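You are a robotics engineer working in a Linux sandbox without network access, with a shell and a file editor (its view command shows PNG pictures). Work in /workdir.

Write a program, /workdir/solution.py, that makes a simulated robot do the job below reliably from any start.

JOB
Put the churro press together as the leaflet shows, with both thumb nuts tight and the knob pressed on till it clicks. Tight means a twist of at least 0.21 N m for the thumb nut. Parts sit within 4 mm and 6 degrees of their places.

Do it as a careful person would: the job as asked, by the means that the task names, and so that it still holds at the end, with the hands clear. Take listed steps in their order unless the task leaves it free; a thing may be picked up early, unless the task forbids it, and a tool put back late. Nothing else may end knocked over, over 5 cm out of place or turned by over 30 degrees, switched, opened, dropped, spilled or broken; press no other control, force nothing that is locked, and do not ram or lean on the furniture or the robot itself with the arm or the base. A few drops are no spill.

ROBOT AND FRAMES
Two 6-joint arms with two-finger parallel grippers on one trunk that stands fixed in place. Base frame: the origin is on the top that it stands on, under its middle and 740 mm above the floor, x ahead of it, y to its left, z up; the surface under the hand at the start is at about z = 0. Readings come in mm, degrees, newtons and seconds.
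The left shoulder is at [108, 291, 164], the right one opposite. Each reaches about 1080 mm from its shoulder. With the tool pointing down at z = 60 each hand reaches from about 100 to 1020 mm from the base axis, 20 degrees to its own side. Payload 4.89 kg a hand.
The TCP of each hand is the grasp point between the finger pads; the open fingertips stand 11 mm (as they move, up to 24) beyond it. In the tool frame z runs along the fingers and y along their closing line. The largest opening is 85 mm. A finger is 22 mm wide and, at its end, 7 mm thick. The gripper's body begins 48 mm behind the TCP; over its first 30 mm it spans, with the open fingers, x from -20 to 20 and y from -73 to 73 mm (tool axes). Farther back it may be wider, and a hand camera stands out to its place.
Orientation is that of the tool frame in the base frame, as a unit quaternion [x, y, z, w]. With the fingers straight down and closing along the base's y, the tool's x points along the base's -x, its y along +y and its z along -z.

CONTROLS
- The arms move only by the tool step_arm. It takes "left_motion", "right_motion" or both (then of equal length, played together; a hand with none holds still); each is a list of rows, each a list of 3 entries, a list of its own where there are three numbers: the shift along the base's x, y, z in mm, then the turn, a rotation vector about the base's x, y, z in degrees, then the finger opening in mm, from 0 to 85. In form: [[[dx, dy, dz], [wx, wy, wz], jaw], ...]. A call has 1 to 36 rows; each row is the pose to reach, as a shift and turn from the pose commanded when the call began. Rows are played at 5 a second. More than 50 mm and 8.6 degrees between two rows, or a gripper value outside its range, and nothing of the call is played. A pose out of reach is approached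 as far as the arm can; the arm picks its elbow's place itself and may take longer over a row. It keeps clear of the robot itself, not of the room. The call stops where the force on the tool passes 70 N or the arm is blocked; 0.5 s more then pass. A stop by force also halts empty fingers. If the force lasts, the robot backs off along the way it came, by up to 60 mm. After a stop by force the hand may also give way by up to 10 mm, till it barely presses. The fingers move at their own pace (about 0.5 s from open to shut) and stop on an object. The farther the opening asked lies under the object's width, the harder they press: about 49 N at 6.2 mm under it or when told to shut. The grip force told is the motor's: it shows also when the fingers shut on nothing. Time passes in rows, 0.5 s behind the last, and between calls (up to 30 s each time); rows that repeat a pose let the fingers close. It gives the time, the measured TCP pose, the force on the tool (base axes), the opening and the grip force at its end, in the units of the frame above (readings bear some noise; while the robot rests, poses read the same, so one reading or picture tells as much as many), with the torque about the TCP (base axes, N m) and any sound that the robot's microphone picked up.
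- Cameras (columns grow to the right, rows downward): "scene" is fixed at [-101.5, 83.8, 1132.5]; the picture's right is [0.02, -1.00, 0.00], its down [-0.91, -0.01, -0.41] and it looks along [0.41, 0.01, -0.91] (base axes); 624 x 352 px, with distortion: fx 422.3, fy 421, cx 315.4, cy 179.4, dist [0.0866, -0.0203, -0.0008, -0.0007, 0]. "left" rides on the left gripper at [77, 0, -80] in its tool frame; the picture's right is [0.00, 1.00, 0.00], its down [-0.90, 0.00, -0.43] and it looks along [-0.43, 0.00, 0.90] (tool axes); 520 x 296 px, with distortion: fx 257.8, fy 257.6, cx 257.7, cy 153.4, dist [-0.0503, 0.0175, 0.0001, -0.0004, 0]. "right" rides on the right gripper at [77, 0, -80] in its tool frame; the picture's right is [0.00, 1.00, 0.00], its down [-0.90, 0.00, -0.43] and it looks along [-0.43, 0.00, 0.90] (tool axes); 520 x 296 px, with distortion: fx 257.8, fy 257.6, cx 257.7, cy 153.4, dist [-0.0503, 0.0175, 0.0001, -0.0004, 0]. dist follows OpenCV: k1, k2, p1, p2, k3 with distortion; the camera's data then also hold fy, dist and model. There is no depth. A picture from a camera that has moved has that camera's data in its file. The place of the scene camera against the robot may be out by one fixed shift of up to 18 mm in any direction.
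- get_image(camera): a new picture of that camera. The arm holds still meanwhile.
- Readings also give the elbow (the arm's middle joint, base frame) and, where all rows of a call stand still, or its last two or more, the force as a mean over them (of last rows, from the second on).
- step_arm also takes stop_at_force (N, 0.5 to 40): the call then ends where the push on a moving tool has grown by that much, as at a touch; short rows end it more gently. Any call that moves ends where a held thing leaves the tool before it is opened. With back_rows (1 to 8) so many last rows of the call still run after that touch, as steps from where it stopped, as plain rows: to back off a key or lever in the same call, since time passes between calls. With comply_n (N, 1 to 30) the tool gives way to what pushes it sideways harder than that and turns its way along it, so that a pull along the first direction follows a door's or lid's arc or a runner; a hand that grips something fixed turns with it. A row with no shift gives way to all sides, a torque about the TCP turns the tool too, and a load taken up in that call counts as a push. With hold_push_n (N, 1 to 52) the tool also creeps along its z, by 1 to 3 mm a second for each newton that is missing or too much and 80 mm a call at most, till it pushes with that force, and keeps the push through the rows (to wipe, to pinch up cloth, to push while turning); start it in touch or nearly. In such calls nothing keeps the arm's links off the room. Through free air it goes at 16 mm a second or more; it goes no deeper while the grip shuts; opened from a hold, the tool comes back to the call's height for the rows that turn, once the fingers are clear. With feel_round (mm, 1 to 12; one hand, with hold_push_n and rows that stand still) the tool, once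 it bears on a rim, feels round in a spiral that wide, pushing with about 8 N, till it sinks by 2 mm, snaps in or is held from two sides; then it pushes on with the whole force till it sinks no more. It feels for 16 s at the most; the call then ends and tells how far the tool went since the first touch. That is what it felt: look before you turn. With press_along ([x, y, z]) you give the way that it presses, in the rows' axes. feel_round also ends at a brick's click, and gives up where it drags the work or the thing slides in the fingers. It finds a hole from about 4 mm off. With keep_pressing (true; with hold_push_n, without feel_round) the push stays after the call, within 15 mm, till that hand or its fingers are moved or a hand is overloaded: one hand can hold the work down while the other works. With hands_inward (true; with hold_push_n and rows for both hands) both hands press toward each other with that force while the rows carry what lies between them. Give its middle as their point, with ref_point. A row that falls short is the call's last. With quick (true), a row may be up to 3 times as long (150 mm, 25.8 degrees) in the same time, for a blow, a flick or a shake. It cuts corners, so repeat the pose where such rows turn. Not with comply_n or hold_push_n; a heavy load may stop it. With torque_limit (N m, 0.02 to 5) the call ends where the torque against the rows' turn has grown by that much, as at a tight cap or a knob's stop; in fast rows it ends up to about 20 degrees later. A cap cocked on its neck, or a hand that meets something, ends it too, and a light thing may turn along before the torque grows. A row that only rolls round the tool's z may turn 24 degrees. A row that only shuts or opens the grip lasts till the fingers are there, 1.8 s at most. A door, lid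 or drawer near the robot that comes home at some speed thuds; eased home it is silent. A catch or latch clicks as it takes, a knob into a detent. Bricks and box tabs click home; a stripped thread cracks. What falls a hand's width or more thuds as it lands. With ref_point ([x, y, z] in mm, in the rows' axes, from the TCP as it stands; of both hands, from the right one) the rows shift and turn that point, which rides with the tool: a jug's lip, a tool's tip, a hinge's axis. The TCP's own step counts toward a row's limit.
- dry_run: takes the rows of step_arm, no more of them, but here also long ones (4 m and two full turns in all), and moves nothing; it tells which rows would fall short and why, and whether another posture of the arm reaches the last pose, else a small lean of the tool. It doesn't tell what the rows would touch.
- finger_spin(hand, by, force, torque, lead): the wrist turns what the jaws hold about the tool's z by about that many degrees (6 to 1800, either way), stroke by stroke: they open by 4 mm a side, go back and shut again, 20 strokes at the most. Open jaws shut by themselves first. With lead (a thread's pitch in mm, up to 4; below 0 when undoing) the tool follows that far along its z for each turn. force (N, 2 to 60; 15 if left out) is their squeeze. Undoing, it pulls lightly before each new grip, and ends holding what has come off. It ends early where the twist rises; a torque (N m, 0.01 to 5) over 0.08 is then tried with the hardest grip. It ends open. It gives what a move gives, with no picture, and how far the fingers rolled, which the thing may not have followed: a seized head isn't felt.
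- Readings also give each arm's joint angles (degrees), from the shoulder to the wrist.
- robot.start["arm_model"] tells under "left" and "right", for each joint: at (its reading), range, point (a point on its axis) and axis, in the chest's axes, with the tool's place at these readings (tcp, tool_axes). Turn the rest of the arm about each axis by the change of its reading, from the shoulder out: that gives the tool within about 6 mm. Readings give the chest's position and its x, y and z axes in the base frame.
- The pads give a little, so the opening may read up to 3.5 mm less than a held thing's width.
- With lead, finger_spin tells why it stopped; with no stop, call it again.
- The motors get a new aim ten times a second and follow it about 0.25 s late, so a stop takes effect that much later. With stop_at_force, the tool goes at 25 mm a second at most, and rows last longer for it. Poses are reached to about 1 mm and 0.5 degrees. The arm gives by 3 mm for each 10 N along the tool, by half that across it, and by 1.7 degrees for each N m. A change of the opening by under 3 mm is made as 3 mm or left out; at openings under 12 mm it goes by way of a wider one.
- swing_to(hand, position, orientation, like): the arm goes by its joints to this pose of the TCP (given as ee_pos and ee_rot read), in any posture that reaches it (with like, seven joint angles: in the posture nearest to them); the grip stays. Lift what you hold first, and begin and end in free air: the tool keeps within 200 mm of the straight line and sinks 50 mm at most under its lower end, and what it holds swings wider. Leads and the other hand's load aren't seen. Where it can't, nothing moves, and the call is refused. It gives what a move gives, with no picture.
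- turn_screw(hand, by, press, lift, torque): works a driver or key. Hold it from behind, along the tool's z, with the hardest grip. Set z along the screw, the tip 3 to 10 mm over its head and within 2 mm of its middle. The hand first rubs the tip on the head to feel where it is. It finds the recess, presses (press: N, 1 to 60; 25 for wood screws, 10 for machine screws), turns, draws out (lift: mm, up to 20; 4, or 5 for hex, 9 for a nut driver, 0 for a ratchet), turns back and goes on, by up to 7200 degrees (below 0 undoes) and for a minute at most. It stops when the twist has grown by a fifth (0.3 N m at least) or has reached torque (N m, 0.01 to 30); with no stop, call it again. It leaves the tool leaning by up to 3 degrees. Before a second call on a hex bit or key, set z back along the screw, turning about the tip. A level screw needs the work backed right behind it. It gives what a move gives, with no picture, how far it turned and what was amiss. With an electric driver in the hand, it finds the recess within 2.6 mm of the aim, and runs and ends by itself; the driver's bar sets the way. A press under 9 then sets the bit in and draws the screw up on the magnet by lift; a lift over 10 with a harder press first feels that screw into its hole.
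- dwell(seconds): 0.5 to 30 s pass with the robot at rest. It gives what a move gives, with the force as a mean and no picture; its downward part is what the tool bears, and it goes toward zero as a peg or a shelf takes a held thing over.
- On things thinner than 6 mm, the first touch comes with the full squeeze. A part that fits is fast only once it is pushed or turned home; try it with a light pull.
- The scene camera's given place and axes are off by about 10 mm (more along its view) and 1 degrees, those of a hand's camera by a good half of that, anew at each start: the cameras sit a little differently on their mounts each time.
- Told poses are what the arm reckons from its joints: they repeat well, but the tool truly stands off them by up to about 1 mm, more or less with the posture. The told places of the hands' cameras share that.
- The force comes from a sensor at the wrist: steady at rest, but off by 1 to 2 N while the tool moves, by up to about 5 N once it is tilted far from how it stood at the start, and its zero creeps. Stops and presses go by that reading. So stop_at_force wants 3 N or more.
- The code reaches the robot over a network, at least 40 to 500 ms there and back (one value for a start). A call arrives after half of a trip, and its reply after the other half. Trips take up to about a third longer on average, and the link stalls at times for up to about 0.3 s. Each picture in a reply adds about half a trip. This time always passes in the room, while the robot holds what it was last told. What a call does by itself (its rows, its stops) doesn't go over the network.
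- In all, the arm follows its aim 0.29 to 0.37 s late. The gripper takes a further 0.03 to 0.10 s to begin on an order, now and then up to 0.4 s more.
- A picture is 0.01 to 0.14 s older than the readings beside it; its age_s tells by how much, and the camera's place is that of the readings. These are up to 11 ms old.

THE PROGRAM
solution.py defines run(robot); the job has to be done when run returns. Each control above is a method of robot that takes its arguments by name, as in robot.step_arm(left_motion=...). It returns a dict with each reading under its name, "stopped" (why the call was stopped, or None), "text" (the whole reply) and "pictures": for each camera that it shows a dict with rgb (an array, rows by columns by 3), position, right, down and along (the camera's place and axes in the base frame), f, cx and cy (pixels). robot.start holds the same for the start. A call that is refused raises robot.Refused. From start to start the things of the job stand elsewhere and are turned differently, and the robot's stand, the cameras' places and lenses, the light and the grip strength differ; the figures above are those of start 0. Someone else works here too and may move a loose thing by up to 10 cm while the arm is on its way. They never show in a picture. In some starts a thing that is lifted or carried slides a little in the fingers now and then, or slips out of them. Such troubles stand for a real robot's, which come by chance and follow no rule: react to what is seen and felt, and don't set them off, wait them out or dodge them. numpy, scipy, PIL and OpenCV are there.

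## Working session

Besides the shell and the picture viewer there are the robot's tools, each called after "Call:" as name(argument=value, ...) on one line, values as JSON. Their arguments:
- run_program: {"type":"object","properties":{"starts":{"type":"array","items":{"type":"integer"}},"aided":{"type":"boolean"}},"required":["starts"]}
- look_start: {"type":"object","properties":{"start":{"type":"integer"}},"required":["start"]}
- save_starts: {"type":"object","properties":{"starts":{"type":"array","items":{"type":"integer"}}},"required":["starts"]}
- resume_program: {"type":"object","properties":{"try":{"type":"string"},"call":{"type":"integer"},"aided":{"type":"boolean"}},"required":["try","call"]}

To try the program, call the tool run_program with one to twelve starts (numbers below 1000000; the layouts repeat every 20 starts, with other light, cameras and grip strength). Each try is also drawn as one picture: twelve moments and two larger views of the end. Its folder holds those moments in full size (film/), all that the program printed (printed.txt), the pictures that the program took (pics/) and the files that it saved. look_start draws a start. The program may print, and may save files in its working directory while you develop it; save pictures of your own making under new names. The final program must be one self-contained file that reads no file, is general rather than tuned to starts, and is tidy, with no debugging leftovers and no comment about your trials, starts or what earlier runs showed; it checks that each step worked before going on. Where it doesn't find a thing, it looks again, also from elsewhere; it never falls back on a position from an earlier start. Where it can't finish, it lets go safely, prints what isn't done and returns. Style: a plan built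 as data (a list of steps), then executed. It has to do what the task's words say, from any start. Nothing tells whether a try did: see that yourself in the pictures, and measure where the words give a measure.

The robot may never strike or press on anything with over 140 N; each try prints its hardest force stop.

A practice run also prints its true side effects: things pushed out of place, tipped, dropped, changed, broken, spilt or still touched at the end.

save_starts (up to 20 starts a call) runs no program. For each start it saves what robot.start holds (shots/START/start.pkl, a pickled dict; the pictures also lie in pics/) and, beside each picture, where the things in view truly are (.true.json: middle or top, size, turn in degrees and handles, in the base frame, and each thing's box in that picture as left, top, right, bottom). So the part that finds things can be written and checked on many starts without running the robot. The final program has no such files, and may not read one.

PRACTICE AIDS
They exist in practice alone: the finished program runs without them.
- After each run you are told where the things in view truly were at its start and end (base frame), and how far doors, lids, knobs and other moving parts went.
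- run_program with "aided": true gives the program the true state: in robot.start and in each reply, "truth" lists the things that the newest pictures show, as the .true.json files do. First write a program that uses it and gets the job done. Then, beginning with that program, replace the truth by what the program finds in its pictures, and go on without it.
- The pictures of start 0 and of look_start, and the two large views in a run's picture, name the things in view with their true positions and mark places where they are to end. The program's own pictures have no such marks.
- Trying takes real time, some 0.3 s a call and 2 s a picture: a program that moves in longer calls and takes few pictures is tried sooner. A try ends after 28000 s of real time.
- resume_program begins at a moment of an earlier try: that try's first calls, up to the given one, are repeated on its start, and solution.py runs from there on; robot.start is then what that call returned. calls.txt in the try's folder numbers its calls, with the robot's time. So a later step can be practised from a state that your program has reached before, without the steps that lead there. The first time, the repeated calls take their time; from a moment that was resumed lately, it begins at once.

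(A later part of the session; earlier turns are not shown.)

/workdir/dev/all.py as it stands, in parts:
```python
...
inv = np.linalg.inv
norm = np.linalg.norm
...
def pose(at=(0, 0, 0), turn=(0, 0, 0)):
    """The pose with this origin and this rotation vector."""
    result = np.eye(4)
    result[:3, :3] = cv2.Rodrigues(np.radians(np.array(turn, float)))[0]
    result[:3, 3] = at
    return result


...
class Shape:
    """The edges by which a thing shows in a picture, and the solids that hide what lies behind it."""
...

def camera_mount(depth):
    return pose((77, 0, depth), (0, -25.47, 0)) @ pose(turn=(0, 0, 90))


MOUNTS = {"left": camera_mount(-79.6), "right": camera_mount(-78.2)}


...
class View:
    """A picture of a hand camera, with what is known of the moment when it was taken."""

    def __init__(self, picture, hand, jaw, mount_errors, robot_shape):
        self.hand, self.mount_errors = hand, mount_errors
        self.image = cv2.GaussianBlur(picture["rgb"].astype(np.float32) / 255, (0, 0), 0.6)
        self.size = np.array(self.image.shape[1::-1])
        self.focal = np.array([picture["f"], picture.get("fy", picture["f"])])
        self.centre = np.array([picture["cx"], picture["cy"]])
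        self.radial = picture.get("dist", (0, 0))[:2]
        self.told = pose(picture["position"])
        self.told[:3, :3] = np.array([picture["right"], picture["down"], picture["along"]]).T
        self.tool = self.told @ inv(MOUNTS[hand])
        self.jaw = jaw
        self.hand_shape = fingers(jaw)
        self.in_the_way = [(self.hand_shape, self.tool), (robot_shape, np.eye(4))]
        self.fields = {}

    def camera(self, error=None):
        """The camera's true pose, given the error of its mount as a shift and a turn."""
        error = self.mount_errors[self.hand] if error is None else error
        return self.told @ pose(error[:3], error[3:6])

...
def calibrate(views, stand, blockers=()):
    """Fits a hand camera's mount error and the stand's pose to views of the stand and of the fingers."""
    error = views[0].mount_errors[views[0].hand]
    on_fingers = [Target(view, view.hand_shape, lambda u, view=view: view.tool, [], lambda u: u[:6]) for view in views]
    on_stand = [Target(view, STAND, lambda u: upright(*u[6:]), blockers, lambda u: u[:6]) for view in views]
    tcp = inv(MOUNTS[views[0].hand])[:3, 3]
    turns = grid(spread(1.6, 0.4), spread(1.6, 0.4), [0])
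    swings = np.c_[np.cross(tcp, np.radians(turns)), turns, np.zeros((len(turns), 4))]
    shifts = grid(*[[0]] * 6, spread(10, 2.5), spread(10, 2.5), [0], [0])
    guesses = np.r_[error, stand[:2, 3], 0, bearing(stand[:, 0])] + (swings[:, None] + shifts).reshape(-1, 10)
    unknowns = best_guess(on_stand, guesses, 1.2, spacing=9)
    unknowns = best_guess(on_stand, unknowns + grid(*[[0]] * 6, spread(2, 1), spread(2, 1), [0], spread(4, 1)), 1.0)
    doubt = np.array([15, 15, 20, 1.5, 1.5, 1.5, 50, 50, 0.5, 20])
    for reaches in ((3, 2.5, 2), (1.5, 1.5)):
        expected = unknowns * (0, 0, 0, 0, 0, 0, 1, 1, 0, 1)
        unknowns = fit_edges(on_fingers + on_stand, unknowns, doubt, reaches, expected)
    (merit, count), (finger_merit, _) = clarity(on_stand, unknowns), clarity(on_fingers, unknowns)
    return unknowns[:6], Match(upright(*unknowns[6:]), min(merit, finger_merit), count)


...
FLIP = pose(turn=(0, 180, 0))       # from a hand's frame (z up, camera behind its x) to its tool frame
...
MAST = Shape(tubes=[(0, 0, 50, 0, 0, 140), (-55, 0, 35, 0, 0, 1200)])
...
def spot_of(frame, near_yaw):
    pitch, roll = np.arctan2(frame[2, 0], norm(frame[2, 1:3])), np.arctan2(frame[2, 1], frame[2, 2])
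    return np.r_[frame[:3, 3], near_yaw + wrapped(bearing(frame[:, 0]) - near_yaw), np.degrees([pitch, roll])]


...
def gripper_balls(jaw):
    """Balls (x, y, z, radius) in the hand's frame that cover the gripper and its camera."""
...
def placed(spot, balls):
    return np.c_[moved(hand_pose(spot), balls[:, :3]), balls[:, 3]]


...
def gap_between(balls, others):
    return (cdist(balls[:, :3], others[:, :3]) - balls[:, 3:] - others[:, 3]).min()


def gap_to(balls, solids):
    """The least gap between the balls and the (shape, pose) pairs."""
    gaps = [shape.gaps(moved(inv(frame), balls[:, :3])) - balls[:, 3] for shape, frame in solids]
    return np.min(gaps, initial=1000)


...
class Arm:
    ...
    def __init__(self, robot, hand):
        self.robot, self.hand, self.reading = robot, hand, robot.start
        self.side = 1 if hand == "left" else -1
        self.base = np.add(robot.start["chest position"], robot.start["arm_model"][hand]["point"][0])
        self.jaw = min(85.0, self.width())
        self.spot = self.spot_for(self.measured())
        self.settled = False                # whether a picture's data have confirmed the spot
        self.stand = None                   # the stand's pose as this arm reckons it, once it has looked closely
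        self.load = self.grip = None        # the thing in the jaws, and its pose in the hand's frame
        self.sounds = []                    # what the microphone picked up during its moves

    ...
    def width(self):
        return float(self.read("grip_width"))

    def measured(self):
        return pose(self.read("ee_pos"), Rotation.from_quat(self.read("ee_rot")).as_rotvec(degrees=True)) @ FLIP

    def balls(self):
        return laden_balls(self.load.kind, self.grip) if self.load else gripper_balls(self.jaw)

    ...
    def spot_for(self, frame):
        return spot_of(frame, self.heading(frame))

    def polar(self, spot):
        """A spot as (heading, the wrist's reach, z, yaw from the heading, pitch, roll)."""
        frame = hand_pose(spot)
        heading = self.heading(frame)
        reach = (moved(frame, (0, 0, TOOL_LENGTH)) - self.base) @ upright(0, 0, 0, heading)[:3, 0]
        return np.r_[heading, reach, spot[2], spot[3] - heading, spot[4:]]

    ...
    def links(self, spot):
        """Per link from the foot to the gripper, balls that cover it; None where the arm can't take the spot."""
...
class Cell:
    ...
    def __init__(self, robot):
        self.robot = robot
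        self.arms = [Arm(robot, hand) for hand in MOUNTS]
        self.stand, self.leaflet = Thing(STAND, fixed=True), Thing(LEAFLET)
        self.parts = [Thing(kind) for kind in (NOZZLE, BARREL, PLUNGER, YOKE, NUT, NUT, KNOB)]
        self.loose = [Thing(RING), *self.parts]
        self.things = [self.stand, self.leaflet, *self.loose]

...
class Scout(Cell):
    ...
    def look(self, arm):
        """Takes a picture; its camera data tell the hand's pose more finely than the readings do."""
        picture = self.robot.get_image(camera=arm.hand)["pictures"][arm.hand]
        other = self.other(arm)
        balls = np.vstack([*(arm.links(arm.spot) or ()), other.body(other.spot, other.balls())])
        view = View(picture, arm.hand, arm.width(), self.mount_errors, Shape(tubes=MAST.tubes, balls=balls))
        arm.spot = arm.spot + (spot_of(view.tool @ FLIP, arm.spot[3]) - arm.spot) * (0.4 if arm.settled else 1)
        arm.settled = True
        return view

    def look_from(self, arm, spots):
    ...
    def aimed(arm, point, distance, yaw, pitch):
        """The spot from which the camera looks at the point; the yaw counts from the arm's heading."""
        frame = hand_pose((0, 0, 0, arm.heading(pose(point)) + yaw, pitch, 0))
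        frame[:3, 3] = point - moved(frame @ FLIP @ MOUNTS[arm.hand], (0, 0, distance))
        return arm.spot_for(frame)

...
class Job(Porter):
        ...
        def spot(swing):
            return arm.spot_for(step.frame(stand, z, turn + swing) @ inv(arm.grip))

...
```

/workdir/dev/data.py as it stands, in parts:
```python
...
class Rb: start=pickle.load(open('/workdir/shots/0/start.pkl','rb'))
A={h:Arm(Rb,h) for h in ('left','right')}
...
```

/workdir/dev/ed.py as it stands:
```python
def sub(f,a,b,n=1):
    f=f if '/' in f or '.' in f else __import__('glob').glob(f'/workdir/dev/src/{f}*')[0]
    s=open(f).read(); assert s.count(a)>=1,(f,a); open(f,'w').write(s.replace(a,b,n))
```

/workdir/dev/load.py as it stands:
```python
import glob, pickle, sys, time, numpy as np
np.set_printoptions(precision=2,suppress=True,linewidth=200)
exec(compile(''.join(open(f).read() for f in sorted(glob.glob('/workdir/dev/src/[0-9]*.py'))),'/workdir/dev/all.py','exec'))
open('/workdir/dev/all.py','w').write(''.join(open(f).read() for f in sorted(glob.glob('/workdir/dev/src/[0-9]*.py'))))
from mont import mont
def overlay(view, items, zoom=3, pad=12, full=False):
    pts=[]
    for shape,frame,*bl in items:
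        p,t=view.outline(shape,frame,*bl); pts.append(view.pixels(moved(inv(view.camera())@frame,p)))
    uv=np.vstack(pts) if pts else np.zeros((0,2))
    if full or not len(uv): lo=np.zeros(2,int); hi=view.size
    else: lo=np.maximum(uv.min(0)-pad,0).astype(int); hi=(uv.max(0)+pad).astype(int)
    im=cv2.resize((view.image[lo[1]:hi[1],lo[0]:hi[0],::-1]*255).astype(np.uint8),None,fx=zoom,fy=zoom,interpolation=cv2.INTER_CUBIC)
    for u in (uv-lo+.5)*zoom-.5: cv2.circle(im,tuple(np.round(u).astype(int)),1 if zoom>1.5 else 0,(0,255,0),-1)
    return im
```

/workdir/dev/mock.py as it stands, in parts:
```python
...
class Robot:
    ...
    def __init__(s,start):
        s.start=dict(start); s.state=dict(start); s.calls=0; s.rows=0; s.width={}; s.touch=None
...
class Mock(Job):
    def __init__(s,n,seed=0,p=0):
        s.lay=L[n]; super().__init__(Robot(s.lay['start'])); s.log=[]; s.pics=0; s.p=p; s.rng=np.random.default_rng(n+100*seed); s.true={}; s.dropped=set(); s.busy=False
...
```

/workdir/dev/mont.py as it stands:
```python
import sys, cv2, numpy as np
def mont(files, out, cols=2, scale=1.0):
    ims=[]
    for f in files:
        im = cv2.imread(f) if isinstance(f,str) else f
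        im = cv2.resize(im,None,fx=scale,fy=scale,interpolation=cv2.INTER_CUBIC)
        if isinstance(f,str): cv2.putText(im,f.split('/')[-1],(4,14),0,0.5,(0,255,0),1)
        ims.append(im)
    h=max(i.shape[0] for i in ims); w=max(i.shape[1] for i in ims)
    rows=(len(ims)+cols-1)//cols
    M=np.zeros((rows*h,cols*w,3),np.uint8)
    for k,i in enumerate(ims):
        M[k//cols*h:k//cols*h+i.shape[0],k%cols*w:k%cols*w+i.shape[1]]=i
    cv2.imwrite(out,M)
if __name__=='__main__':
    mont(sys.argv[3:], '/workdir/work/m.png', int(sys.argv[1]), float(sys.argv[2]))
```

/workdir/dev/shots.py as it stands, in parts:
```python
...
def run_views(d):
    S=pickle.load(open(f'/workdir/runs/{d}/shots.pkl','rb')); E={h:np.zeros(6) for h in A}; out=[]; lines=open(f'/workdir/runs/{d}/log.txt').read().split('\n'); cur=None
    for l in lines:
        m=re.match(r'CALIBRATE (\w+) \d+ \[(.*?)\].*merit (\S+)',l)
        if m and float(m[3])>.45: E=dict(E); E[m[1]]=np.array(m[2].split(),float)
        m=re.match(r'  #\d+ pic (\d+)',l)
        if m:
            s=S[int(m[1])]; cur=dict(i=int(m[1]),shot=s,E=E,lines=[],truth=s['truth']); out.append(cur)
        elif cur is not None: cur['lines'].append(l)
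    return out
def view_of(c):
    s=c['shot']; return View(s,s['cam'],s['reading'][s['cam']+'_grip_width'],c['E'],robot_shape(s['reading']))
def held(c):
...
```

```bash
cd /workdir/dev; export OMP_NUM_THREADS=1; ls /workdir/shots | tr '\n' ' '; python - <<'EOF'
from load import *
def rel(pic,r,h):
    told=pose(pic['position']); told[:3,:3]=np.array([pic['right'],pic['down'],pic['along']]).T
    tool=pose(r[h+'_ee_pos'],Rotation.from_quat(r[h+'_ee_rot']).as_rotvec(degrees=True))
    d=inv(MOUNTS[h])@inv(tool)@told; return np.r_[d[:3,3],Rotation.from_matrix(d[:3,:3]).as_rotvec(degrees=True)]
np.set_printoptions(precision=1)
print()
for n in range(20):
    s=pickle.load(open(f'/workdir/shots/{n}/start.pkl','rb')); 
    S=pickle.load(open(glob.glob(f'/workdir/runs/*_start{100+n}')[0]+'/shots.pkl','rb'))
    print(n,*[rel(s['pictures'][h],s,h)[:3] for h in MOUNTS],round(s['pictures']['left']['f']),round(s['pictures']['right']['f']),'|',*[np.mean([rel(p,p['reading'],h) for p in S if p['cam']==h],0)[:3] for h in MOUNTS],[round(next(p['f'] for p in S if p['cam']==h)) for h in MOUNTS])
print([k for k in s if k!='pictures'],s['pictures']['left'].keys())
for d in ('029_start18','028_start11'):
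    S=pickle.load(open(f'/workdir/runs/{d}/shots.pkl','rb'))
    for h in MOUNTS:
        R=np.array([rel(p,p['reading'],h) for p in S if p['cam']==h]); print(d,h,len(R),R.mean(0),R.std(0)*10)
EOF
grep -o '"left" rides.\{0,120\}' /workdir/shots/18/*.txt 2>/dev/null | head -2; python -c "
import pickle
s=pickle.load(open('/workdir/shots/18/start.pkl','rb')); print(s['text'][:1500])"
```

```text
0 1 10 11 12 13 14 15 16 17 18 19 2 3 4 5 6 7 8 9 
0 [ 0.2 -0.2  0.1] [-0.3  0.1  0.5] 258 258 | [ 0.1 -0.   0.1] [0.  0.1 0.1] [258, 258]
1 [0.3 0.3 0. ] [0.1 0.1 0.4] 258 258 | [-0.  -0.1  0.1] [ 0.1  0.1 -0. ] [258, 258]
2 [-0.5  0.2 -0.1] [-0.1 -0.5  0.1] 258 258 | [-0.   0.   0.1] [-0.1 -0.1  0.1] [258, 258]
3 [-0.2  0.2  0. ] [-0.2  0.2 -0.1] 258 258 | [-0.   0.1 -0. ] [-0.   0.2 -0.4] [258, 258]
4 [ 0.2 -0.3 -0.1] [ 0.3  0.  -0.1] 258 258 | [ 0.   0.2 -0.1] [ 0.   0.2 -0.3] [258, 258]
5 [-0.1 -0.2  0. ] [-0.3 -0.2 -0.3] 258 258 | [-0.   0.1  0. ] [ 0.  -0.   0.2] [258, 258]
6 [-0.3  0.2  0.2] [-0.2  0.   0.1] 258 258 | [ 0.1  0.2 -0.1] [-0.   0.1 -0.3] [258, 258]
7 [0.1 0.1 0. ] [0.3 0.4 0.1] 258 258 | [ 0.1 -0.   0. ] [-0. -0. -0.] [258, 258]
8 [ 0.3  0.1 -0. ] [-0.   0.4 -0.5] 258 258 | [-0.1  0.   0. ] [ 0.  -0.1  0.1] [258, 258]
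9 [0.  0.1 0.4] [-0.5 -0.1 -0.1] 258 258 | [0.1 0.1 0.1] [ 0.  -0.1  0.2] [258, 258]
10 [ 0.5 -0.3  0.1] [0.3 0.4 0.2] 258 258 | [-0.1 -0.   0.1] [ 0.  -0.1  0.4] [258, 258]
11 [-0.1  0.5  0.3] [-0.5 -3.6  0.4] 258 258 | [-0.   0.1 -0.1] [-0.2  0.1  0. ] [258, 258]
12 [-0.1 -0.1 -0.2] [ 0.1  0.  -0.1] 258 258 | [-0.1  0.1  0. ] [-0.  -0.1  0.2] [258, 258]
13 [ 0.1 -0.1 -0. ] [ 0.4  0.2 -0.1] 258 258 | [0.  0.1 0.1] [-0.   0.1 -0.1] [258, 258]
14 [ 0.2 -0.2  0.1] [ 0.   0.1 -0.4] 258 258 | [-0.   0.   0.1] [-0.  -0.1  0.3] [258, 258]
15 [0.2 0.  0.1] [0.4 0.  0.7] 258 258 | [-0.2 -0.1  0.1] [-0.1 -0.   0.1] [258, 258]
16 [-0.1 -0.2 -0.2] [ 0.1 -0.5  0.2] 258 258 | [ 0.   0.1 -0. ] [ 0.   0.2 -0.2] [258, 258]
17 [-0.1  0.1  0.4] [-0.4  0.1 -0.2] 258 258 | [ 0.1  0.1 -0.1] [ 0.   0.2 -0.4] [258, 258]
18 [-0.1  0.3  4.1] [-0.3 -0.4  4. ] 258 258 | [ 0.1  0.2 -0.1] [ 0.  -0.   0.2] [258, 258]
19 [0.1 0.  0.1] [-0.1 -0.  -0.4] 258 258 | [-0.1  0.2 -0.1] [-0.1  0.1 -0.3] [258, 258]
['stopped', 'text', 't', 'left_ee_pos', 'left_ee_rot', 'left_contact_force', 'left_wrist_torque', 'left_grip_width', 'left_grip_force', 'left_joint angles', 'left_elbow', 'right_ee_pos', 'right_ee_rot', 'right_contact_force', 'right_wrist_torque', 'right_grip_width', 'right_grip_force', 'right_joint angles', 'right_elbow', 'chest position', 'chest axes', 'arm_model'] dict_keys(['position', 'right', 'down', 'along', 'f', 'cx', 'cy', 'fy', 'dist', 'model', 'age_s', 'rgb'])
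029_start18 left 71 [-0.   0.1  3.9 -0.  -0.  -0. ] [2.9 3.1 2.2 0.7 0.7 0.6]
029_start18 right 5 [-0.  -0.1  4.4 -0.  -0.  -0. ] [3.  3.6 2.6 0.4 1.  0.3]
028_start11 left 97 [ 0.2  0.2  0.1 -0.  -0.   0. ] [3.2 2.3 2.  0.7 0.5 0.4]
028_start11 right 50 [-0.1 -3.7  0.   0.  -0.   0. ] [2.7 3.  2.2 0.5 0.7 0.6]
t: 0.0
left_ee_pos: [523.0, 379.5, 421.3]
left_ee_rot: [0.0, 1.0, 0.0, 0.0]
left_contact_force: [0.0, 0.0, 0.0]
left_wrist_torque: [0.0, 0.0, 0.0]
left_grip_width: 85.1
left_grip_force: 0.0
left_joint angles: [-11.8, -5.3, 0.0, 84.1, 78.7, 90.0, -11.8]
left_elbow: [23.1, 404.9, 587.1]
right_ee_pos: [653.5, -281.9, 271.7]
right_ee_rot: [0.0, 1.0, 0.0, 0.0]
right_contact_force: [0.0, 0.0, 0.0]
right_wrist_torque: [0.0, 0.0, 0.0]
right_grip_width: 85.1
right_grip_force: 0.2
right_joint angles: [0.4, 14.6, 0.0, 84.4, 99.0, 90.0, 0.3]
right_elbow: [167.1, -412.0, 574.9]
chest position: [-0.0, 0.1, 164.0]
chest axes: [[1.0, 0.0, 0.0], [0.0, 1.0, 0.0], [0.0, 0.0, 1.0]]
```

```bash
cd /workdir/dev; export OMP_NUM_THREADS=1; python - <<'EOF'
from ed import sub
sub('20','''def camera_mount(depth):
    return pose((77, 0, depth), (0, -25.47, 0)) @ pose(turn=(0, 0, 90))


MOUNTS = {"left": camera_mount(-79.6), "right": camera_mount(-78.2)}
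''','''HANDS = ("left", "right")
MOUNT = pose((77, 0, -79), (0, -25.47, 0)) @ pose(turn=(0, 0, 90))      # of a hand camera in the tool frame


def told_camera(picture):
    return np.vstack([np.transpose([picture[name] for name in ("right", "down", "along", "position")]), (0, 0, 0, 1)])
''')
sub('20','''    def __init__(self, picture, hand, jaw, mount_errors, robot_shape):
        self.hand, self.mount_errors = hand, mount_errors
''','''    def __init__(self, picture, hand, tool, jaw, mount_errors, robot_shape):
        self.hand, self.tool, self.mount_errors = hand, tool, mount_errors
''')
sub('20','''        self.told = pose(picture["position"])
        self.told[:3, :3] = np.array([picture["right"], picture["down"], picture["along"]]).T
        self.tool = self.told @ inv(MOUNTS[hand])
        self.jaw = jaw
''','')
sub('20','return self.told @ pose(error[:3], error[3:6])','return self.tool @ MOUNT @ pose(error[:3], error[3:6])')
sub('20','inv(MOUNTS[views[0].hand])','inv(MOUNT)')
sub('40','for hand in MOUNTS','for hand in HANDS')
sub('45','for hand in MOUNTS','for hand in HANDS')
sub('45','MOUNTS[arm.hand]','MOUNT',5)
sub('45','''        view = View(picture, arm.hand, arm.width(), self.mount_errors, Shape(tubes=MAST.tubes, balls=balls))
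        arm.spot = arm.spot + (spot_of(view.tool @ FLIP, arm.spot[3]) - arm.spot) * (0.4 if arm.settled else 1)
        arm.settled = True
        return view
''','''        return View(picture, arm.hand, arm.locate(picture), arm.width(), self.mount_errors,
                    Shape(tubes=MAST.tubes, balls=balls))
''')
sub('45','''        """Takes a picture; its camera data tell the hand's pose more finely than the readings do."""
''','')
sub('30','''    def balls(self):
''','''    def locate(self, picture):
        """The tool's pose by a picture's camera data, which are less noisy than the readings."""
        self.mounts.append(inv(self.measured() @ FLIP) @ told_camera(picture))
        tool = told_camera(picture) @ inv(np.mean(self.mounts, axis=0))
        self.spot = self.spot + (spot_of(tool @ FLIP, self.spot[3]) - self.spot) * (0.4 if self.settled else 1)
        self.settled = True
        return tool

    def balls(self):
''')
sub('30','''        self.stand = None   ''','''        self.mounts = []                    # per picture, the camera's told pose on the tool
        self.stand = None   ''')
sub('shots.py',"""    s=c['shot']; return View(s,s['cam'],s['reading']""","""    s=c['shot']; return View(s,s['cam'],c['tool'],s['reading']""")
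sub('shots.py',"""            s=S[int(m[1])]; cur=dict(""","""            s=S[int(m[1])]; h=s['cam']; A[h].reading=s['reading']; MM[h].append(inv(A[h].measured()@FLIP)@told_camera(s))
            old=int(d[:3])<30
            cur=dict(tool=told_camera(s)@inv(MOUNT if old else np.mean(MM[h],0)),""")
sub('shots.py',"cur=None\n","cur=None; MM={h:[] for h in A}\n")
EOF
grep -n "MOUNTS" src/*.py spy.txt mock.py; cat > lg.sh <<'EOF'
#!/bin/bash
# lg.sh run pattern nlines
grep -v "^    " /workdir/runs/$1/log.txt | awk "/$2/{f=1} f" | grep -v "pic \|   rec\|   fit" | awk '!/^  #/ || /stopped|blocked|reach/' | sed 's/ T \[.*\] w/ w/; s/stopped in row \([0-9]*\) ([a-z]* hand): the/row \1/' | cut -c1-${4:-150} | head -${3:-50}
EOF
chmod +x lg.sh; ./lg.sh 029_start12 "DROP yoke" 45
```

```text
Setback: DROP yoke off 20 z 291 -> [([-4.0, 95.0, 6.0], 0)]
Setback: dropped
LOSE yoke [359.8  50.8 269.6]
LOSE yoke [361.9  51.2 185. ]
   idn yoke 3 views [266.4  47.4   0. ] y104.1 l0.0 merit 0.83 n500
FIND_LYING yoke 3 views [266.4  47.4   0. ] y104.1 l0.0 err [-0.6  0.4  0. ] tilt 0 yaw -76.0 [29s]
PLAN yoke left turn 180 slant 0 goal [361.9  51.2 179. ] y90.4 l0.0 park 0 
SIGHT yoke err [0.  0.6 0. ] tilt 0 yaw -76.0 
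  #348 1038.8 l n3 {'stop_at_force': 6.0} [266.0, 48.6, 48.9] F [-1.2, 0.3, -0.5] w 56.4 0.0 row 3 force on the tool changed by as much 
LOSE yoke [267.   47.6   6. ]
Setback: the hand touched something on its way down to the yoke
  #351 1043.9 l n36 {'stop_at_force': 12} [265.1, 48.1, 57.7] F [3.2, -1.0, 11.7] w 69.3 4.9 row 3 force on the tool changed by as much 
Setback: the left hand caught on something as it rose
   idn yoke 3 views [266.4  47.4   0. ] y104.3 l0.0 merit 0.82 n549
FIND_LYING yoke 3 views [266.4  47.4   0. ] y104.3 l0.0 err [-0.6  0.4  0. ] tilt 0 yaw -76.0 [42s]
PLAN yoke left turn 0 slant 0 goal [361.9  51.2 179. ] y90.4 l0.0 park 0 
SIGHT yoke err [-0.2  0.8  0. ] tilt 0 yaw -76.0 
  #372 1131.5 l n3 {'stop_at_force': 6.0} [266.6, 47.7, 54.3] F [0.4, 0.2, -0.8] w 56.4 0.1 row 3 force on the tool changed by as much 
LOSE yoke [266.8  47.8   6. ]
Setback: the hand touched something on its way down to the yoke
   idn yoke 3 views [266.4  47.3   0. ] y104.2 l0.0 merit 0.82 n546
FIND_LYING yoke 3 views [266.4  47.3   0. ] y104.2 l0.0 err [-0.6  0.3  0. ] tilt 0 yaw -76.0 [39s]
PLAN yoke right turn 0 slant 0 goal [361.9  51.2 179. ] y90.4 l0.0 park 12 
CALIBRATE right 5 [-1.1  5.8  2.5 -0.6  0.3 -0.1] [360.1  50.2   1.1] y90.0 l0.0 merit 0.70 n1188 
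PLAN yoke right turn 0 slant 0 goal [361.9  51.2 179. ] y90.4 l0.0 park 0 
SIGHT yoke err [-0.3  0.5  0. ] tilt 0 yaw -76.0 
  #405 1256.5 r n3 {'stop_at_force': 6.0} [265.3, 46.8, 44.5] F [-1.9, 0.6, 0.6] w 56.1 0.1 row 3 force on the tool changed by as muc 
SIGHT yoke err [-0.4  0.   0. ] tilt 0 yaw -76.0 
  #409 1261.0 r n4 {'stop_at_force': 6.0} [265.4, 47.3, 43.9] F [-3.9, 2.6, -2.1] w 56.1 0.0 row 3 force on the tool changed by as muc 
LOSE yoke [266.6  47.    6. ]
Setback: the hand touched something on its way down to the yoke
  #412 1266.3 r n36 {'stop_at_force': 12} [261.5, 47.3, 45.8] F [-2.0, 1.8, 1.1] w 68.0 0.1 row 3 force on the tool changed by as muc 
Setback: the right hand caught on something as it rose
  #414 1269.7 r n36 {'stop_at_force': 12} [256.9, 46.5, 49.9] F [-1.1, 1.7, -1.3] w 79.9 0.1 row 4 force on the tool changed by as muc 
Setback: the right hand caught on something as it rose
Stopping: too many attempts failed. Not done: yoke over the rod and the studs; first thumb nut tight; second thumb nut tight; knob pressed onto the ro
```

View /workdir/runs/029_start12/film.png

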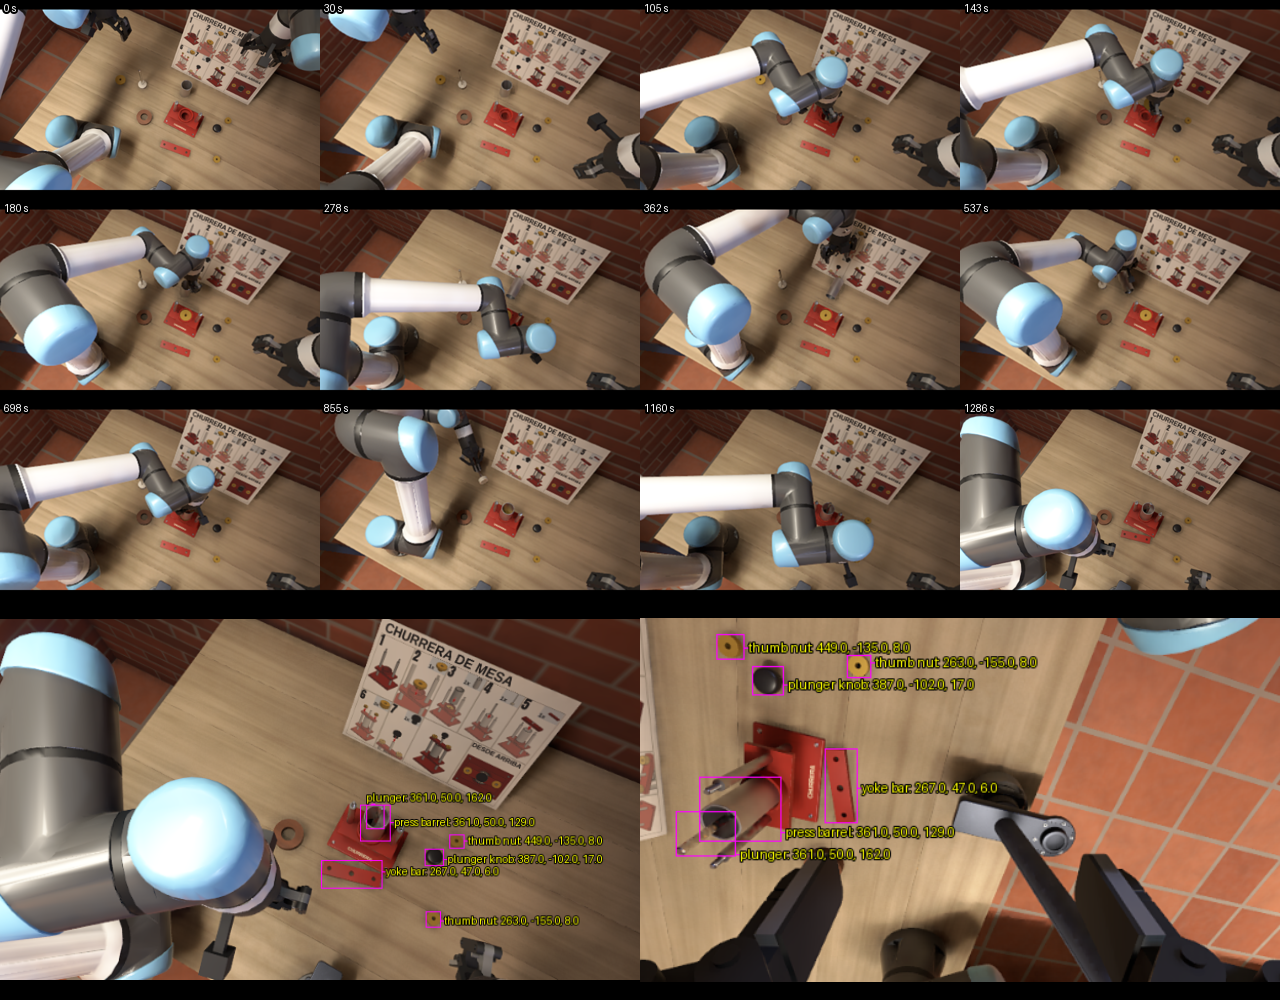

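```bash
cd /workdir/dev; ./lg.sh 029_start13 "DROP barrel" 22; echo; ./lg.sh 029_start14 "DROP plunger" 32; echo; ./lg.sh 029_start19 "DROP plunger" 24; export OMP_NUM_THREADS=1; python - <<'EOF'
from load import *
ims=[]
for n in (13,14,15,19):
    f=sorted(glob.glob(f'/workdir/runs/029_start{n}/film/*')); print(n,[x.split('/')[-1] for x in f][-3:])
    im=cv2.imread(f'/workdir/runs/029_start{n}/film.png'); ims.append(im[615:985])
mont(ims[:2]+ims[3:],'/workdir/work/m.png',1)
EOF
```

```text
Setback: DROP barrel off 47 z 307 -> [([-13.0, -167.0, 25.0], 90)]
Setback: dropped
LOSE barrel [279.2  75.3 271. ]
LOSE barrel [260.7 101.  129.8]
LOSE thumb nut [411.2 153.2   0. ]
   idn thumb nut 3 views [383.4 169.1   0. ] y0.0 l0.0 merit 0.79 n216
FIND_LYING thumb nut 3 views [383.4 169.1   0. ] y0.0 l0.0 err [ 0.4  1.1 -0.5] tilt 0 yaw 171.0 [13s]
   idn barrel 3 views [428.  137.6  25.4] y-88.8 l90.0 merit 0.62 n443
FIND_LYING barrel 3 views [428.  137.6  25.4] y-88.8 l90.0 err [ 1.1 -0.4 -0.6] tilt 90 yaw -179.0 [23s]
PLAN barrel none 
PLAN barrel none 
PLAN barrel none 
PLAN barrel none 
PLAN barrel none 
PLAN barrel none 
LOSE barrel [429.1 157.6  25.4]
SHOVE barrel True 
FIND_LYING barrel 3 views [246.8 117.1  28.3] y-91.0 l90.0 err [-189.1  -86.9    3.3] tilt 90 yaw 165.0 [22s]
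PLAN barrel none 
PLAN barrel none 
PLAN barrel none 
PLAN barrel none 

Setback: DROP plunger off 33 z 360 -> []
Setback: dropped
LOSE plunger [374.4 106.3 301.5]
LOSE plunger [359.7  99.5 161.9]
   idn plunger 3 views [454.6 160.2  22.6] y-124.0 l96.0 merit 0.55 n343
FIND_LYING plunger 3 views [454.6 160.2  23. ] y-124.0 l96.0 [] [60s]
PLAN plunger left turn 0 slant 85 goal [124.3 -26.4  22.6] y115.5 l96.0 park 9 
SIGHT plunger [] 
SIGHT plunger [] 
SIGHT plunger [] 
LOSE plunger [499.6 227.6  14.3]
CHECK_GRIP [-69.6  -0.  -16.8] y-2.7 l85.1 nominal -139.7 lean 96 [] 
PUT_DOWN [124.3 -26.4  22.6] y115.5 l96.0
CHECK_GRIP [-69.8  -0.  -16.2] y4.2 l85.1 nominal -139.7 lean 96 [] 
  #369 1024.2 l n31 {'stop_at_force': 5} [155.4, -91.0, 29.1] F [1.0, 0.3, 0.8] w 9.6 25.1 row 11 force on the tool changed by as muc 
LOSE plunger [ 159.9 -100.5   17.7]
   idn plunger 3 views [117.5 -31.2  22.6] y117.7 l96.0 merit 0.68 n366
FIND_LYING plunger 3 views [117.5 -31.2  23. ] y117.7 l96.0 [] [55s]
PLAN plunger right turn 180 slant -85 goal [213.4 -38.5  22.6] y-130.9 l96.0 park 16 [4s]
SIGHT plunger [] 
SIGHT plunger [] 
SIGHT plunger [] 
LOSE plunger [ 156.8 -104.4   14.3]
CHECK_GRIP [ 69.7   0.1 -20.3] y-2.7 l84.0 nominal -139.7 lean 95 [] 
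PUT_DOWN [213.4 -38.5  22.6] y-130.9 l96.0
CHECK_GRIP [ 69.7   0.1 -20. ] y-1.3 l83.8 nominal -139.7 lean 96 [] 
  #407 1143.0 r n31 {'stop_at_force': 5} [165.5, -93.5, 28.5] F [0.3, -0.9, -1.2] w 9.6 24.7 row 12 force on the tool changed by as mu 
LOSE plunger [ 159.1 -100.7   15.1]
   idn plunger 3 views [212.9 -37.6  22.6] y49.3 l96.0 merit 0.65 n383
FIND_LYING plunger 3 views [212.9 -37.6  23. ] y49.3 l96.0 [] [52s]
PLAN plunger left turn 0 slant 85 goal [124.3 -26.4  22.6] y115.5 l96.0 park 0 
SIGHT plunger [] 

Setback: DROP plunger off 29 z 360 -> [([62.0, -157.0, 49.0], 68)]
Setback: dropped
LOSE plunger [259.6   0.6 303. ]
LOSE plunger [260.4   0.7 162.2]
   idn plunger 3 views [504.9  49.2  22.6] y-0.7 l96.0 merit 0.39 n130
FIND_LYING plunger 3 views [504.9  49.2  23. ] y-0.7 l96.0 err [  5.9 -11.8 -35.7] tilt 68 yaw 119.0 [56s]
PLAN plunger left turn 180 slant -85 goal [423.  278.9  22.6] y178.9 l96.0 park 0 
SIGHT plunger err [  6.   -8.8 -35.7] tilt 68 yaw 119.0 
SIGHT plunger err [  6.3  -8.7 -35.7] tilt 68 yaw 119.0 
SIGHT plunger err [  6.7  -3.2 -35.7] tilt 68 yaw 119.0 
LOSE plunger [423.7  58.8  14.3]
Setback: the fingers missed the plunger
   idn plunger 3 views [504.8  52.2  22.6] y4.8 l96.0 merit 0.35 n131
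   idn plunger 3 views [200.1 -90.6  22.6] y-92.2 l96.0 merit 0.28 n315
FIND_LYING plunger 3 views None [([417.0, 59.0, 50.0], 68)] [53s]
FIND_LYING plunger 6 views None [([417.0, 59.0, 50.0], 68)] [59s]
   idn plunger 3 views [173.5 -92.5  22.6] y-178.8 l96.0 merit 0.24 n327
FIND_LYING plunger 16 views None [([417.0, 59.0, 50.0], 68)] [65s]
FIND_LYING plunger 16 views None [([417.0, 59.0, 50.0], 68)] [67s]
FIND_LYING plunger 16 views None [([417.0, 59.0, 50.0], 68)] [63s]
   idn plunger 3 views [ 460.8 -234.2   22.6] y150.2 l96.0 merit 0.29 n262
FIND_LYING plunger 16 views None [([417.0, 59.0, 50.0], 68)] [67s]
FIND_LYING plunger 16 views None [([417.0, 59.0, 50.0], 68)] [60s]
Stopping: the plunger is nowhere to be seen. Not done: plunger into the barrel; yoke over the rod and the studs; first thumb nut tight; second thumb n
13 ['09_707s.png', '10_895s.png', '11_1099s.png']
14 ['09_814s.png', '10_1082s.png', '11_1297s.png']
15 ['09_465s.png', '10_591s.png', '11_692s.png']
19 ['09_1221s.png', '10_1377s.png', '11_1588s.png']
```

View /workdir/work/m.png

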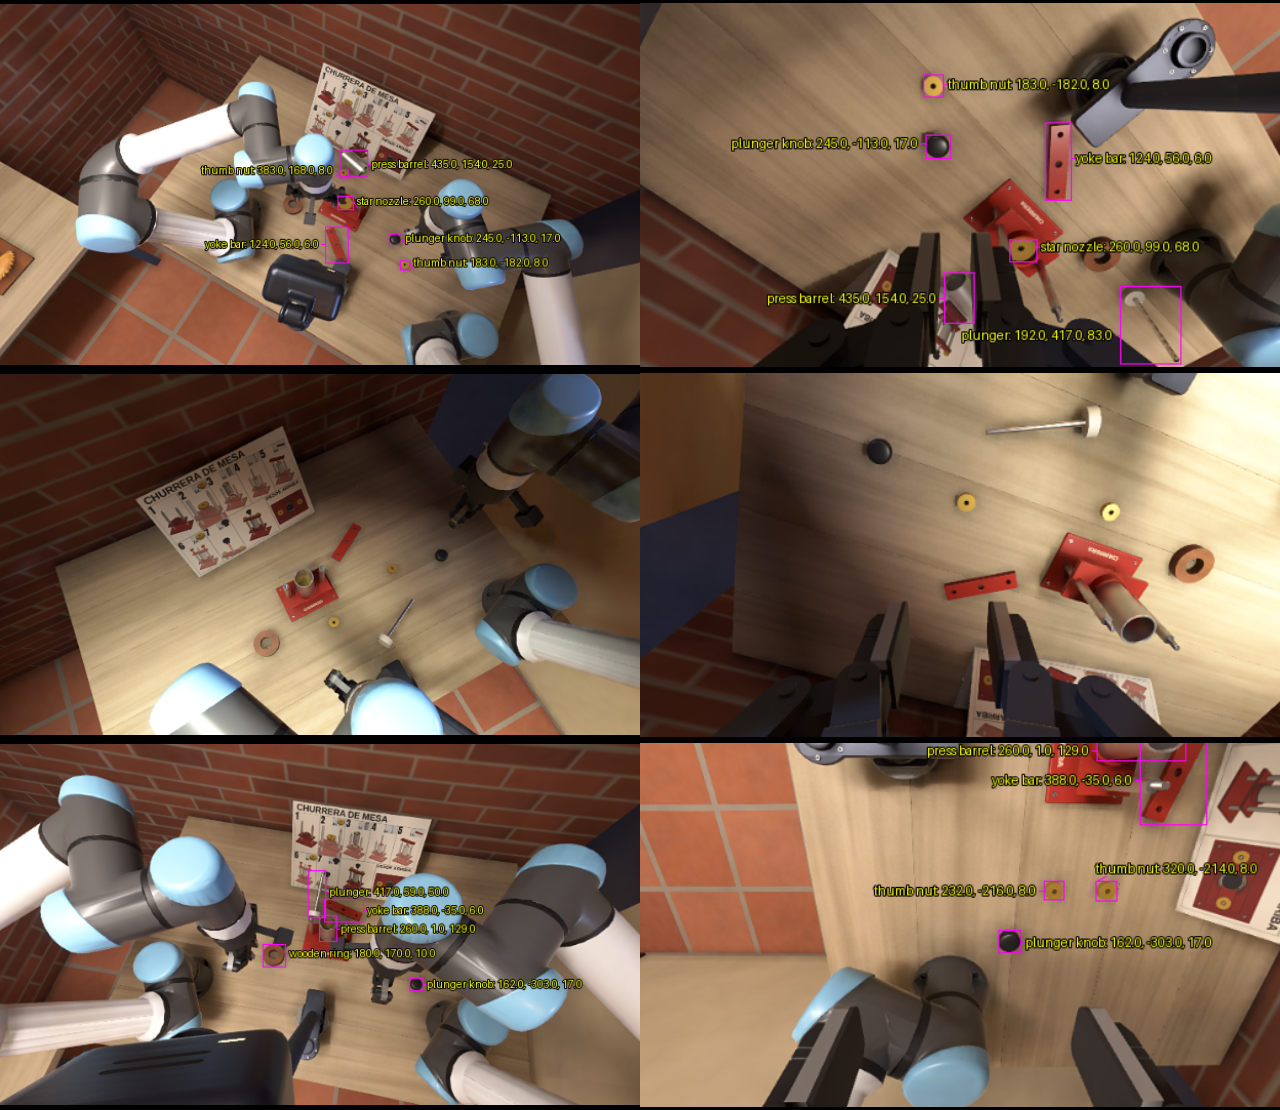

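```bash
cd /workdir/dev; ./lg.sh 029_start14 "DROP plunger" 90 | tail -n +40 | grep -v "SIGHT\|CHECK\|idn"| head -30; grep -B3 "fell short" /workdir/runs/029_start14/log.txt | head -9 | cut -c1-170;  grep -B3 "fell short" /workdir/runs/029_start17/log.txt | head -9 | cut -c1-170; echo; grep -A14 -m1 "^LOSE barrel \[429" /workdir/runs/029_start13/log.txt | sed 's/ T \[.*\] w/ w/' | cut -c1-130
```

```text
LOSE plunger [ 159.8 -100.9   17. ]
  #449 1275.5 l n35 {'stop_at_force': 12} [155.2, -91.5, 184.3] F [0.6, 0.4, -0.7] w 33.6 0.0  {'left hand out of reach, approached as far as the arm 
Setback: the left arm fell short
  #451 1277.8 l n11 {'stop_at_force': 12} [155.2, -91.5, 184.2] F [1.2, 0.5, -0.6] w 45.6 0.0  {'left hand out of reach, approached as far as the arm 
Setback: the left arm fell short
  #453 1280.0 l n11 {'stop_at_force': 12} [155.2, -91.5, 184.2] F [1.0, 0.5, -0.3] w 58.0 0.1  {'left hand out of reach, approached as far as the arm 
Setback: the left arm fell short
  #455 1282.3 l n11 {'stop_at_force': 12} [155.2, -91.5, 184.2] F [1.1, 0.4, -0.5] w 70.0 0.1  {'left hand out of reach, approached as far as the arm 
Setback: the left arm fell short
Stopping: too many attempts failed. Not done: plunger into the barrel; yoke over the rod and the studs; first thumb nut tight; second thumb nut tight;
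  #457 1284.6 l n11 {'stop_at_force': 12} [155.2, -91.5, 184.2] F [1.2, 0.3, -0.3] w 82.8 0.0  {'left hand out of reach, approached as far as the arm 
  #459 1286.8 l n11 {'stop_at_force': 12} [155.2, -91.5, 184.2] F [1.1, 0.5, -0.1] w 82.8 0.1  {'left hand out of reach, approached as far as the arm 
  #461 1288.9 l n11 {'stop_at_force': 12} [155.2, -91.5, 184.2] F [0.8, 0.4, -0.2] w 82.8 0.1  {'left hand out of reach, approached as far as the arm 
LOSE plunger [ 159.8 -100.9   17. ]
  #448 1269.7 l n2  [155.3, -92.0, 64.4] F [1.0, 0.8, -0.4] T [-0.13, 0.17, 0.06] w 33.6 0.0  
  #449 1275.5 l n35 {'stop_at_force': 12} [155.2, -91.5, 184.3] F [0.6, 0.4, -0.7] T [-0.08, 0.12, 0.04] w 33.6 0.0  {'left hand out of reach, approached as far as the ar
Setback: the left arm fell short
  #450 1276.8 l n2  [155.2, -91.5, 184.3] F [1.0, 0.0, -0.5] T [-0.02, 0.16, 0.05] w 45.6 0.1  
  #451 1277.8 l n11 {'stop_at_force': 12} [155.2, -91.5, 184.2] F [1.2, 0.5, -0.6] T [-0.09, 0.19, 0.06] w 45.6 0.0  {'left hand out of reach, approached as far as the ar
Setback: the left arm fell short
  #452 1279.1 l n2  [155.2, -91.5, 184.2] F [0.9, 0.7, -0.6] T [-0.13, 0.15, 0.05] w 58.0 0.0  
  #453 1280.0 l n11 {'stop_at_force': 12} [155.2, -91.5, 184.2] F [1.0, 0.5, -0.3] T [-0.1, 0.15, 0.05] w 58.0 0.1  {'left hand out of reach, approached as far as the arm
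SIGHT barrel err [-1.3  0.2 -0.6] tilt 90 yaw 44.0 
  #177 526.2 l n1  [374.0, 419.6, 77.9] F [1.2, -0.4, -0.8] T [0.02, 0.09, -0.01] w 73.9 0.1  
  #178 528.9 l n9 {'stop_at_force': 6.0} [374.0, 419.9, 41.4] F [0.4, 1.1, -0.8] T [-0.16, 0.0, -0.04] w 73.9 0.1  {'left hand out of reach, approached as far as the arm 
Setback: the left arm fell short

LOSE barrel [429.1 157.6  25.4]
  #241 696.8 r n16 {'stop_at_force': 8} [419.5, 90.9, 31.8] F [-0.1, -1.1, -1.6] w 0.0 24.4  
  #242 697.7 r n1  [419.7, 81.3, 31.6] F [-0.3, -1.0, -1.3] w 0.0 24.1  
SHOVE barrel True 
  #243 699.1 r n2  [419.7, 81.2, 31.5] F [-0.2, -0.8, -1.4] w 12.0 0.1  
  #244 707.2 r n36 {'stop_at_force': 12} [419.5, 80.5, 211.8] F [-0.4, -1.0, -2.2] w 12.0 0.0  
  #245 709.0 r n5 {'stop_at_force': 12} [419.8, 80.9, 236.8] F [-0.5, -0.4, -2.0] w 12.0 0.0  
  #246 713.6 l n19  [461.6, 255.7, 299.5] F [0.0, 0.6, 0.2] w 40.9 0.1  
  #247 pic 77 left
  #248 717.2 l n13  [330.4, 190.2, 299.7] F [0.6, 0.3, 0.0] w 40.9 0.1  
  #249 pic 78 left
  #250 720.8 r n12  [198.0, -122.6, 360.4] F [0.5, -0.4, -0.9] w 12.0 0.0  
  #251 724.2 l n13  [396.9, 58.7, 298.5] F [0.3, 0.5, -0.1] w 40.9 0.0  
  #252 pic 79 left
   rec wooden ring [180.9 270.6   0. ] y0.0 l0.0 merit 0.78 n131
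```

```bash
cd /workdir/dev; grep -h "out of reach" /workdir/runs/02*/log.txt | sed "s/.*{'\(left\|right\) hand out/\1/" | sort | uniq -c | cut -c1-330; export OMP_NUM_THREADS=1; python - <<'EOF'
from shots import *
for d,n in (('029_start14',448),('029_start17',177)):
    S=pickle.load(open(f'/workdir/runs/{d}/shots.pkl','rb')); s=[x for x in S if x['call']<=n][-1]; r=s['reading']; a=A['left']; a.reading=r
    sp=a.spot_for(a.measured()); print(sp,a.polar(sp),r['left_joint angles'])
print([ (j['range']) if isinstance(j,dict) else j for j in [Rb.start['arm_model']['left']]])
EOF
grep "^  #\(25[2-9]\|26[0-3]\)\|FIND_LY" /workdir/runs/029_start13/log.txt | sed -n '3,12p' | cut -c1-110
```

```text
      1 left of reach, approached as far as the arm can': "row 28 (row 28: the arm would meet the robot's body; short by 4.0 mm and 0.0 degrees)", 'hardest press of base, trunk or arm so far': '38 N', 'stops so far': 1}
      1 left of reach, approached as far as the arm can': "row 5 (row 5: the arm would meet the robot's body; short by 7.0 mm and 0.0 degrees)"}
      1 left of reach, approached as far as the arm can': "row 9 (row 9: the arm would meet the robot's body; short by 5.0 mm and 0.0 degrees)"}
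      6 left of reach, approached as far as the arm can': 'row 1 (row 1: the arm would meet the other arm; short by 5.0 mm and 0.0 degrees)'}
      2 left of reach, approached as far as the arm can': 'row 11 (row 11: the arm would meet the other arm; short by 8.0 mm and 1.0 degrees)', 'stops so far': 1}
      1 left of reach, approached as far as the arm can': 'row 25 (row 25: the arm would meet the other arm; short by 5.0 mm and 0.0 degrees)'}
      1 right of reach, approached as far as the arm can': "row 2 (row 2: the arm would meet the robot's body; short by 3.0 mm and 0.0 degrees)"}
      1 right of reach, approached as far as the arm can': "row 3 (row 3: the arm would meet the robot's body; short by 4.0 mm and 0.0 degrees)"}
      1 right of reach, approached as far as the arm can': "row 3 (row 3: the arm would meet the robot's body; short by 6.0 mm and 0.0 degrees)"}
      9 right of reach, approached as far as the arm can': "row 3 (row 3: the arm would meet the robot's body; short by 7.0 mm and 0.0 degrees)"}
      1 right of reach, approached as far as the arm can': "row 5 (row 5: the arm would meet the robot's body; short by 4.0 mm and 0.0 degrees)"}
      1 right of reach, approached as far as the arm can': "row 6 (row 6: the arm would meet the robot's body; short by 7.0 mm and 0.0 degrees)"}
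      1 right of reach, approached as far as the arm can': "row 9 (row 9: the arm would meet the robot's body; short by 4.0 mm and 0.0 degrees)"}
[155.3  -91.7   56.4  -64.72 -10.54   0.12] [-64.61 547.22  56.4   -0.11 -10.54   0.12] [64.6, 20.2, 0.0, 109.4, 119.1, 90.1, -0.1]
[374.7  419.    77.7  -45.77  24.83  -0.05] [ 48.29 215.98  77.7  -94.06  24.83  -0.05] [-48.2, -26.8, 0.0, 155.0, 126.4, 65.3, -94.4]
[[[-170.0, 170.0], [-95.0, 112.0], [0.0, 0.0], [2.0, 164.0], [-66.0, 273.0], [-170.0, 170.0], [-175.0, 175.0]]]
FIND_LYING nozzle 3 views [357.9 334.1   6.9] y37.3 l45.0 err [ 0.4  1.1 -0.9] tilt 48 yaw 94.0 [48s]
FIND_LYING thumb nut 3 views [383.4 169.1   0. ] y0.0 l0.0 err [ 0.4  1.1 -0.5] tilt 0 yaw 171.0 [13s]
FIND_LYING barrel 3 views [428.  137.6  25.4] y-88.8 l90.0 err [ 1.1 -0.4 -0.6] tilt 90 yaw -179.0 [23s]
  #252 pic 79 left
FIND_LYING barrel 3 views [246.8 117.1  28.3] y-91.0 l90.0 err [-189.1  -86.9    3.3] tilt 90 yaw 165.0 [22s]
  #253 750.0 l n8  [212.6, 170.7, 439.5] F [0.5, 0.2, -0.2] T [-0.03, 0.08, -0.01] w 40.9 0.0  
  #254 751.5 r n4  [168.1, -149.1, 440.0] F [0.3, -0.4, -1.5] T [0.06, 0.06, 0.0] w 12.0 0.0  
  #255 757.8 l n27  [316.0, 143.1, 299.3] F [0.1, 0.4, -0.1] T [-0.08, 0.02, -0.02] w 40.9 0.1  
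  #256 pic 80 left
  #257 761.4 l n13  [169.6, 137.2, 299.7] F [0.3, 0.5, -0.1] T [-0.06, 0.07, -0.02] w 40.9 0.0  
```

```bash
cd /workdir/dev; export OMP_NUM_THREADS=1; for f in $(grep -l "hardest press" /workdir/runs/02[789]*/log.txt); do echo $f; grep -m1 -B4 "hardest press" $f | sed 's/ T \[.*\] w/ w/' | cut -c1-260; done; python - <<'EOF'
from shots import *
import ast
for f in sorted(glob.glob('/workdir/runs/02[789]*/log.txt')):
    seen=set()
    for l in open(f):
        if "robot's body" in l:
            m=re.match(r'  #(\d+) \S+ (\w) .*?\[(.*?)\] F',l); n=int(m[1]); a=A['left' if m[2]=='l' else 'right']; p=np.array(m[3].split(','),float)
            if tuple(p.round(-1)) in seen: continue
            seen.add(tuple(p.round(-1)))
            S=pickle.load(open(f[:-7]+'shots.pkl','rb')); s=[x for x in S if x['call']<=n and x['cam']==a.hand][-1]; a.reading=s['reading']; sp=a.spot_for(a.measured()); d=norm(sp[:2]-p[:2]); sp[:3]=p
            L=a.links(sp); hb=placed(sp,gripper_balls(a.width()))
            print(f[-19:-8],n,round(d),sp.round(),a.polar(sp).round(),None if L is None else ([round(gap_between(hb,x)) for x in L[:5]],round(gap_between(np.vstack(L[5:]),np.vstack(L[:3]))),round(gap_to(np.vstack([hb,*L[1:]]),[(MAST,np.eye(4))]))))
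EOF
```

```text
029_start17 178 1 [374. 420.  41. -46.  25.  -0.] [ 49. 215.  41. -94.  25.  -0.] ([161, 98, 113, 440, 153], 41, 164)
```

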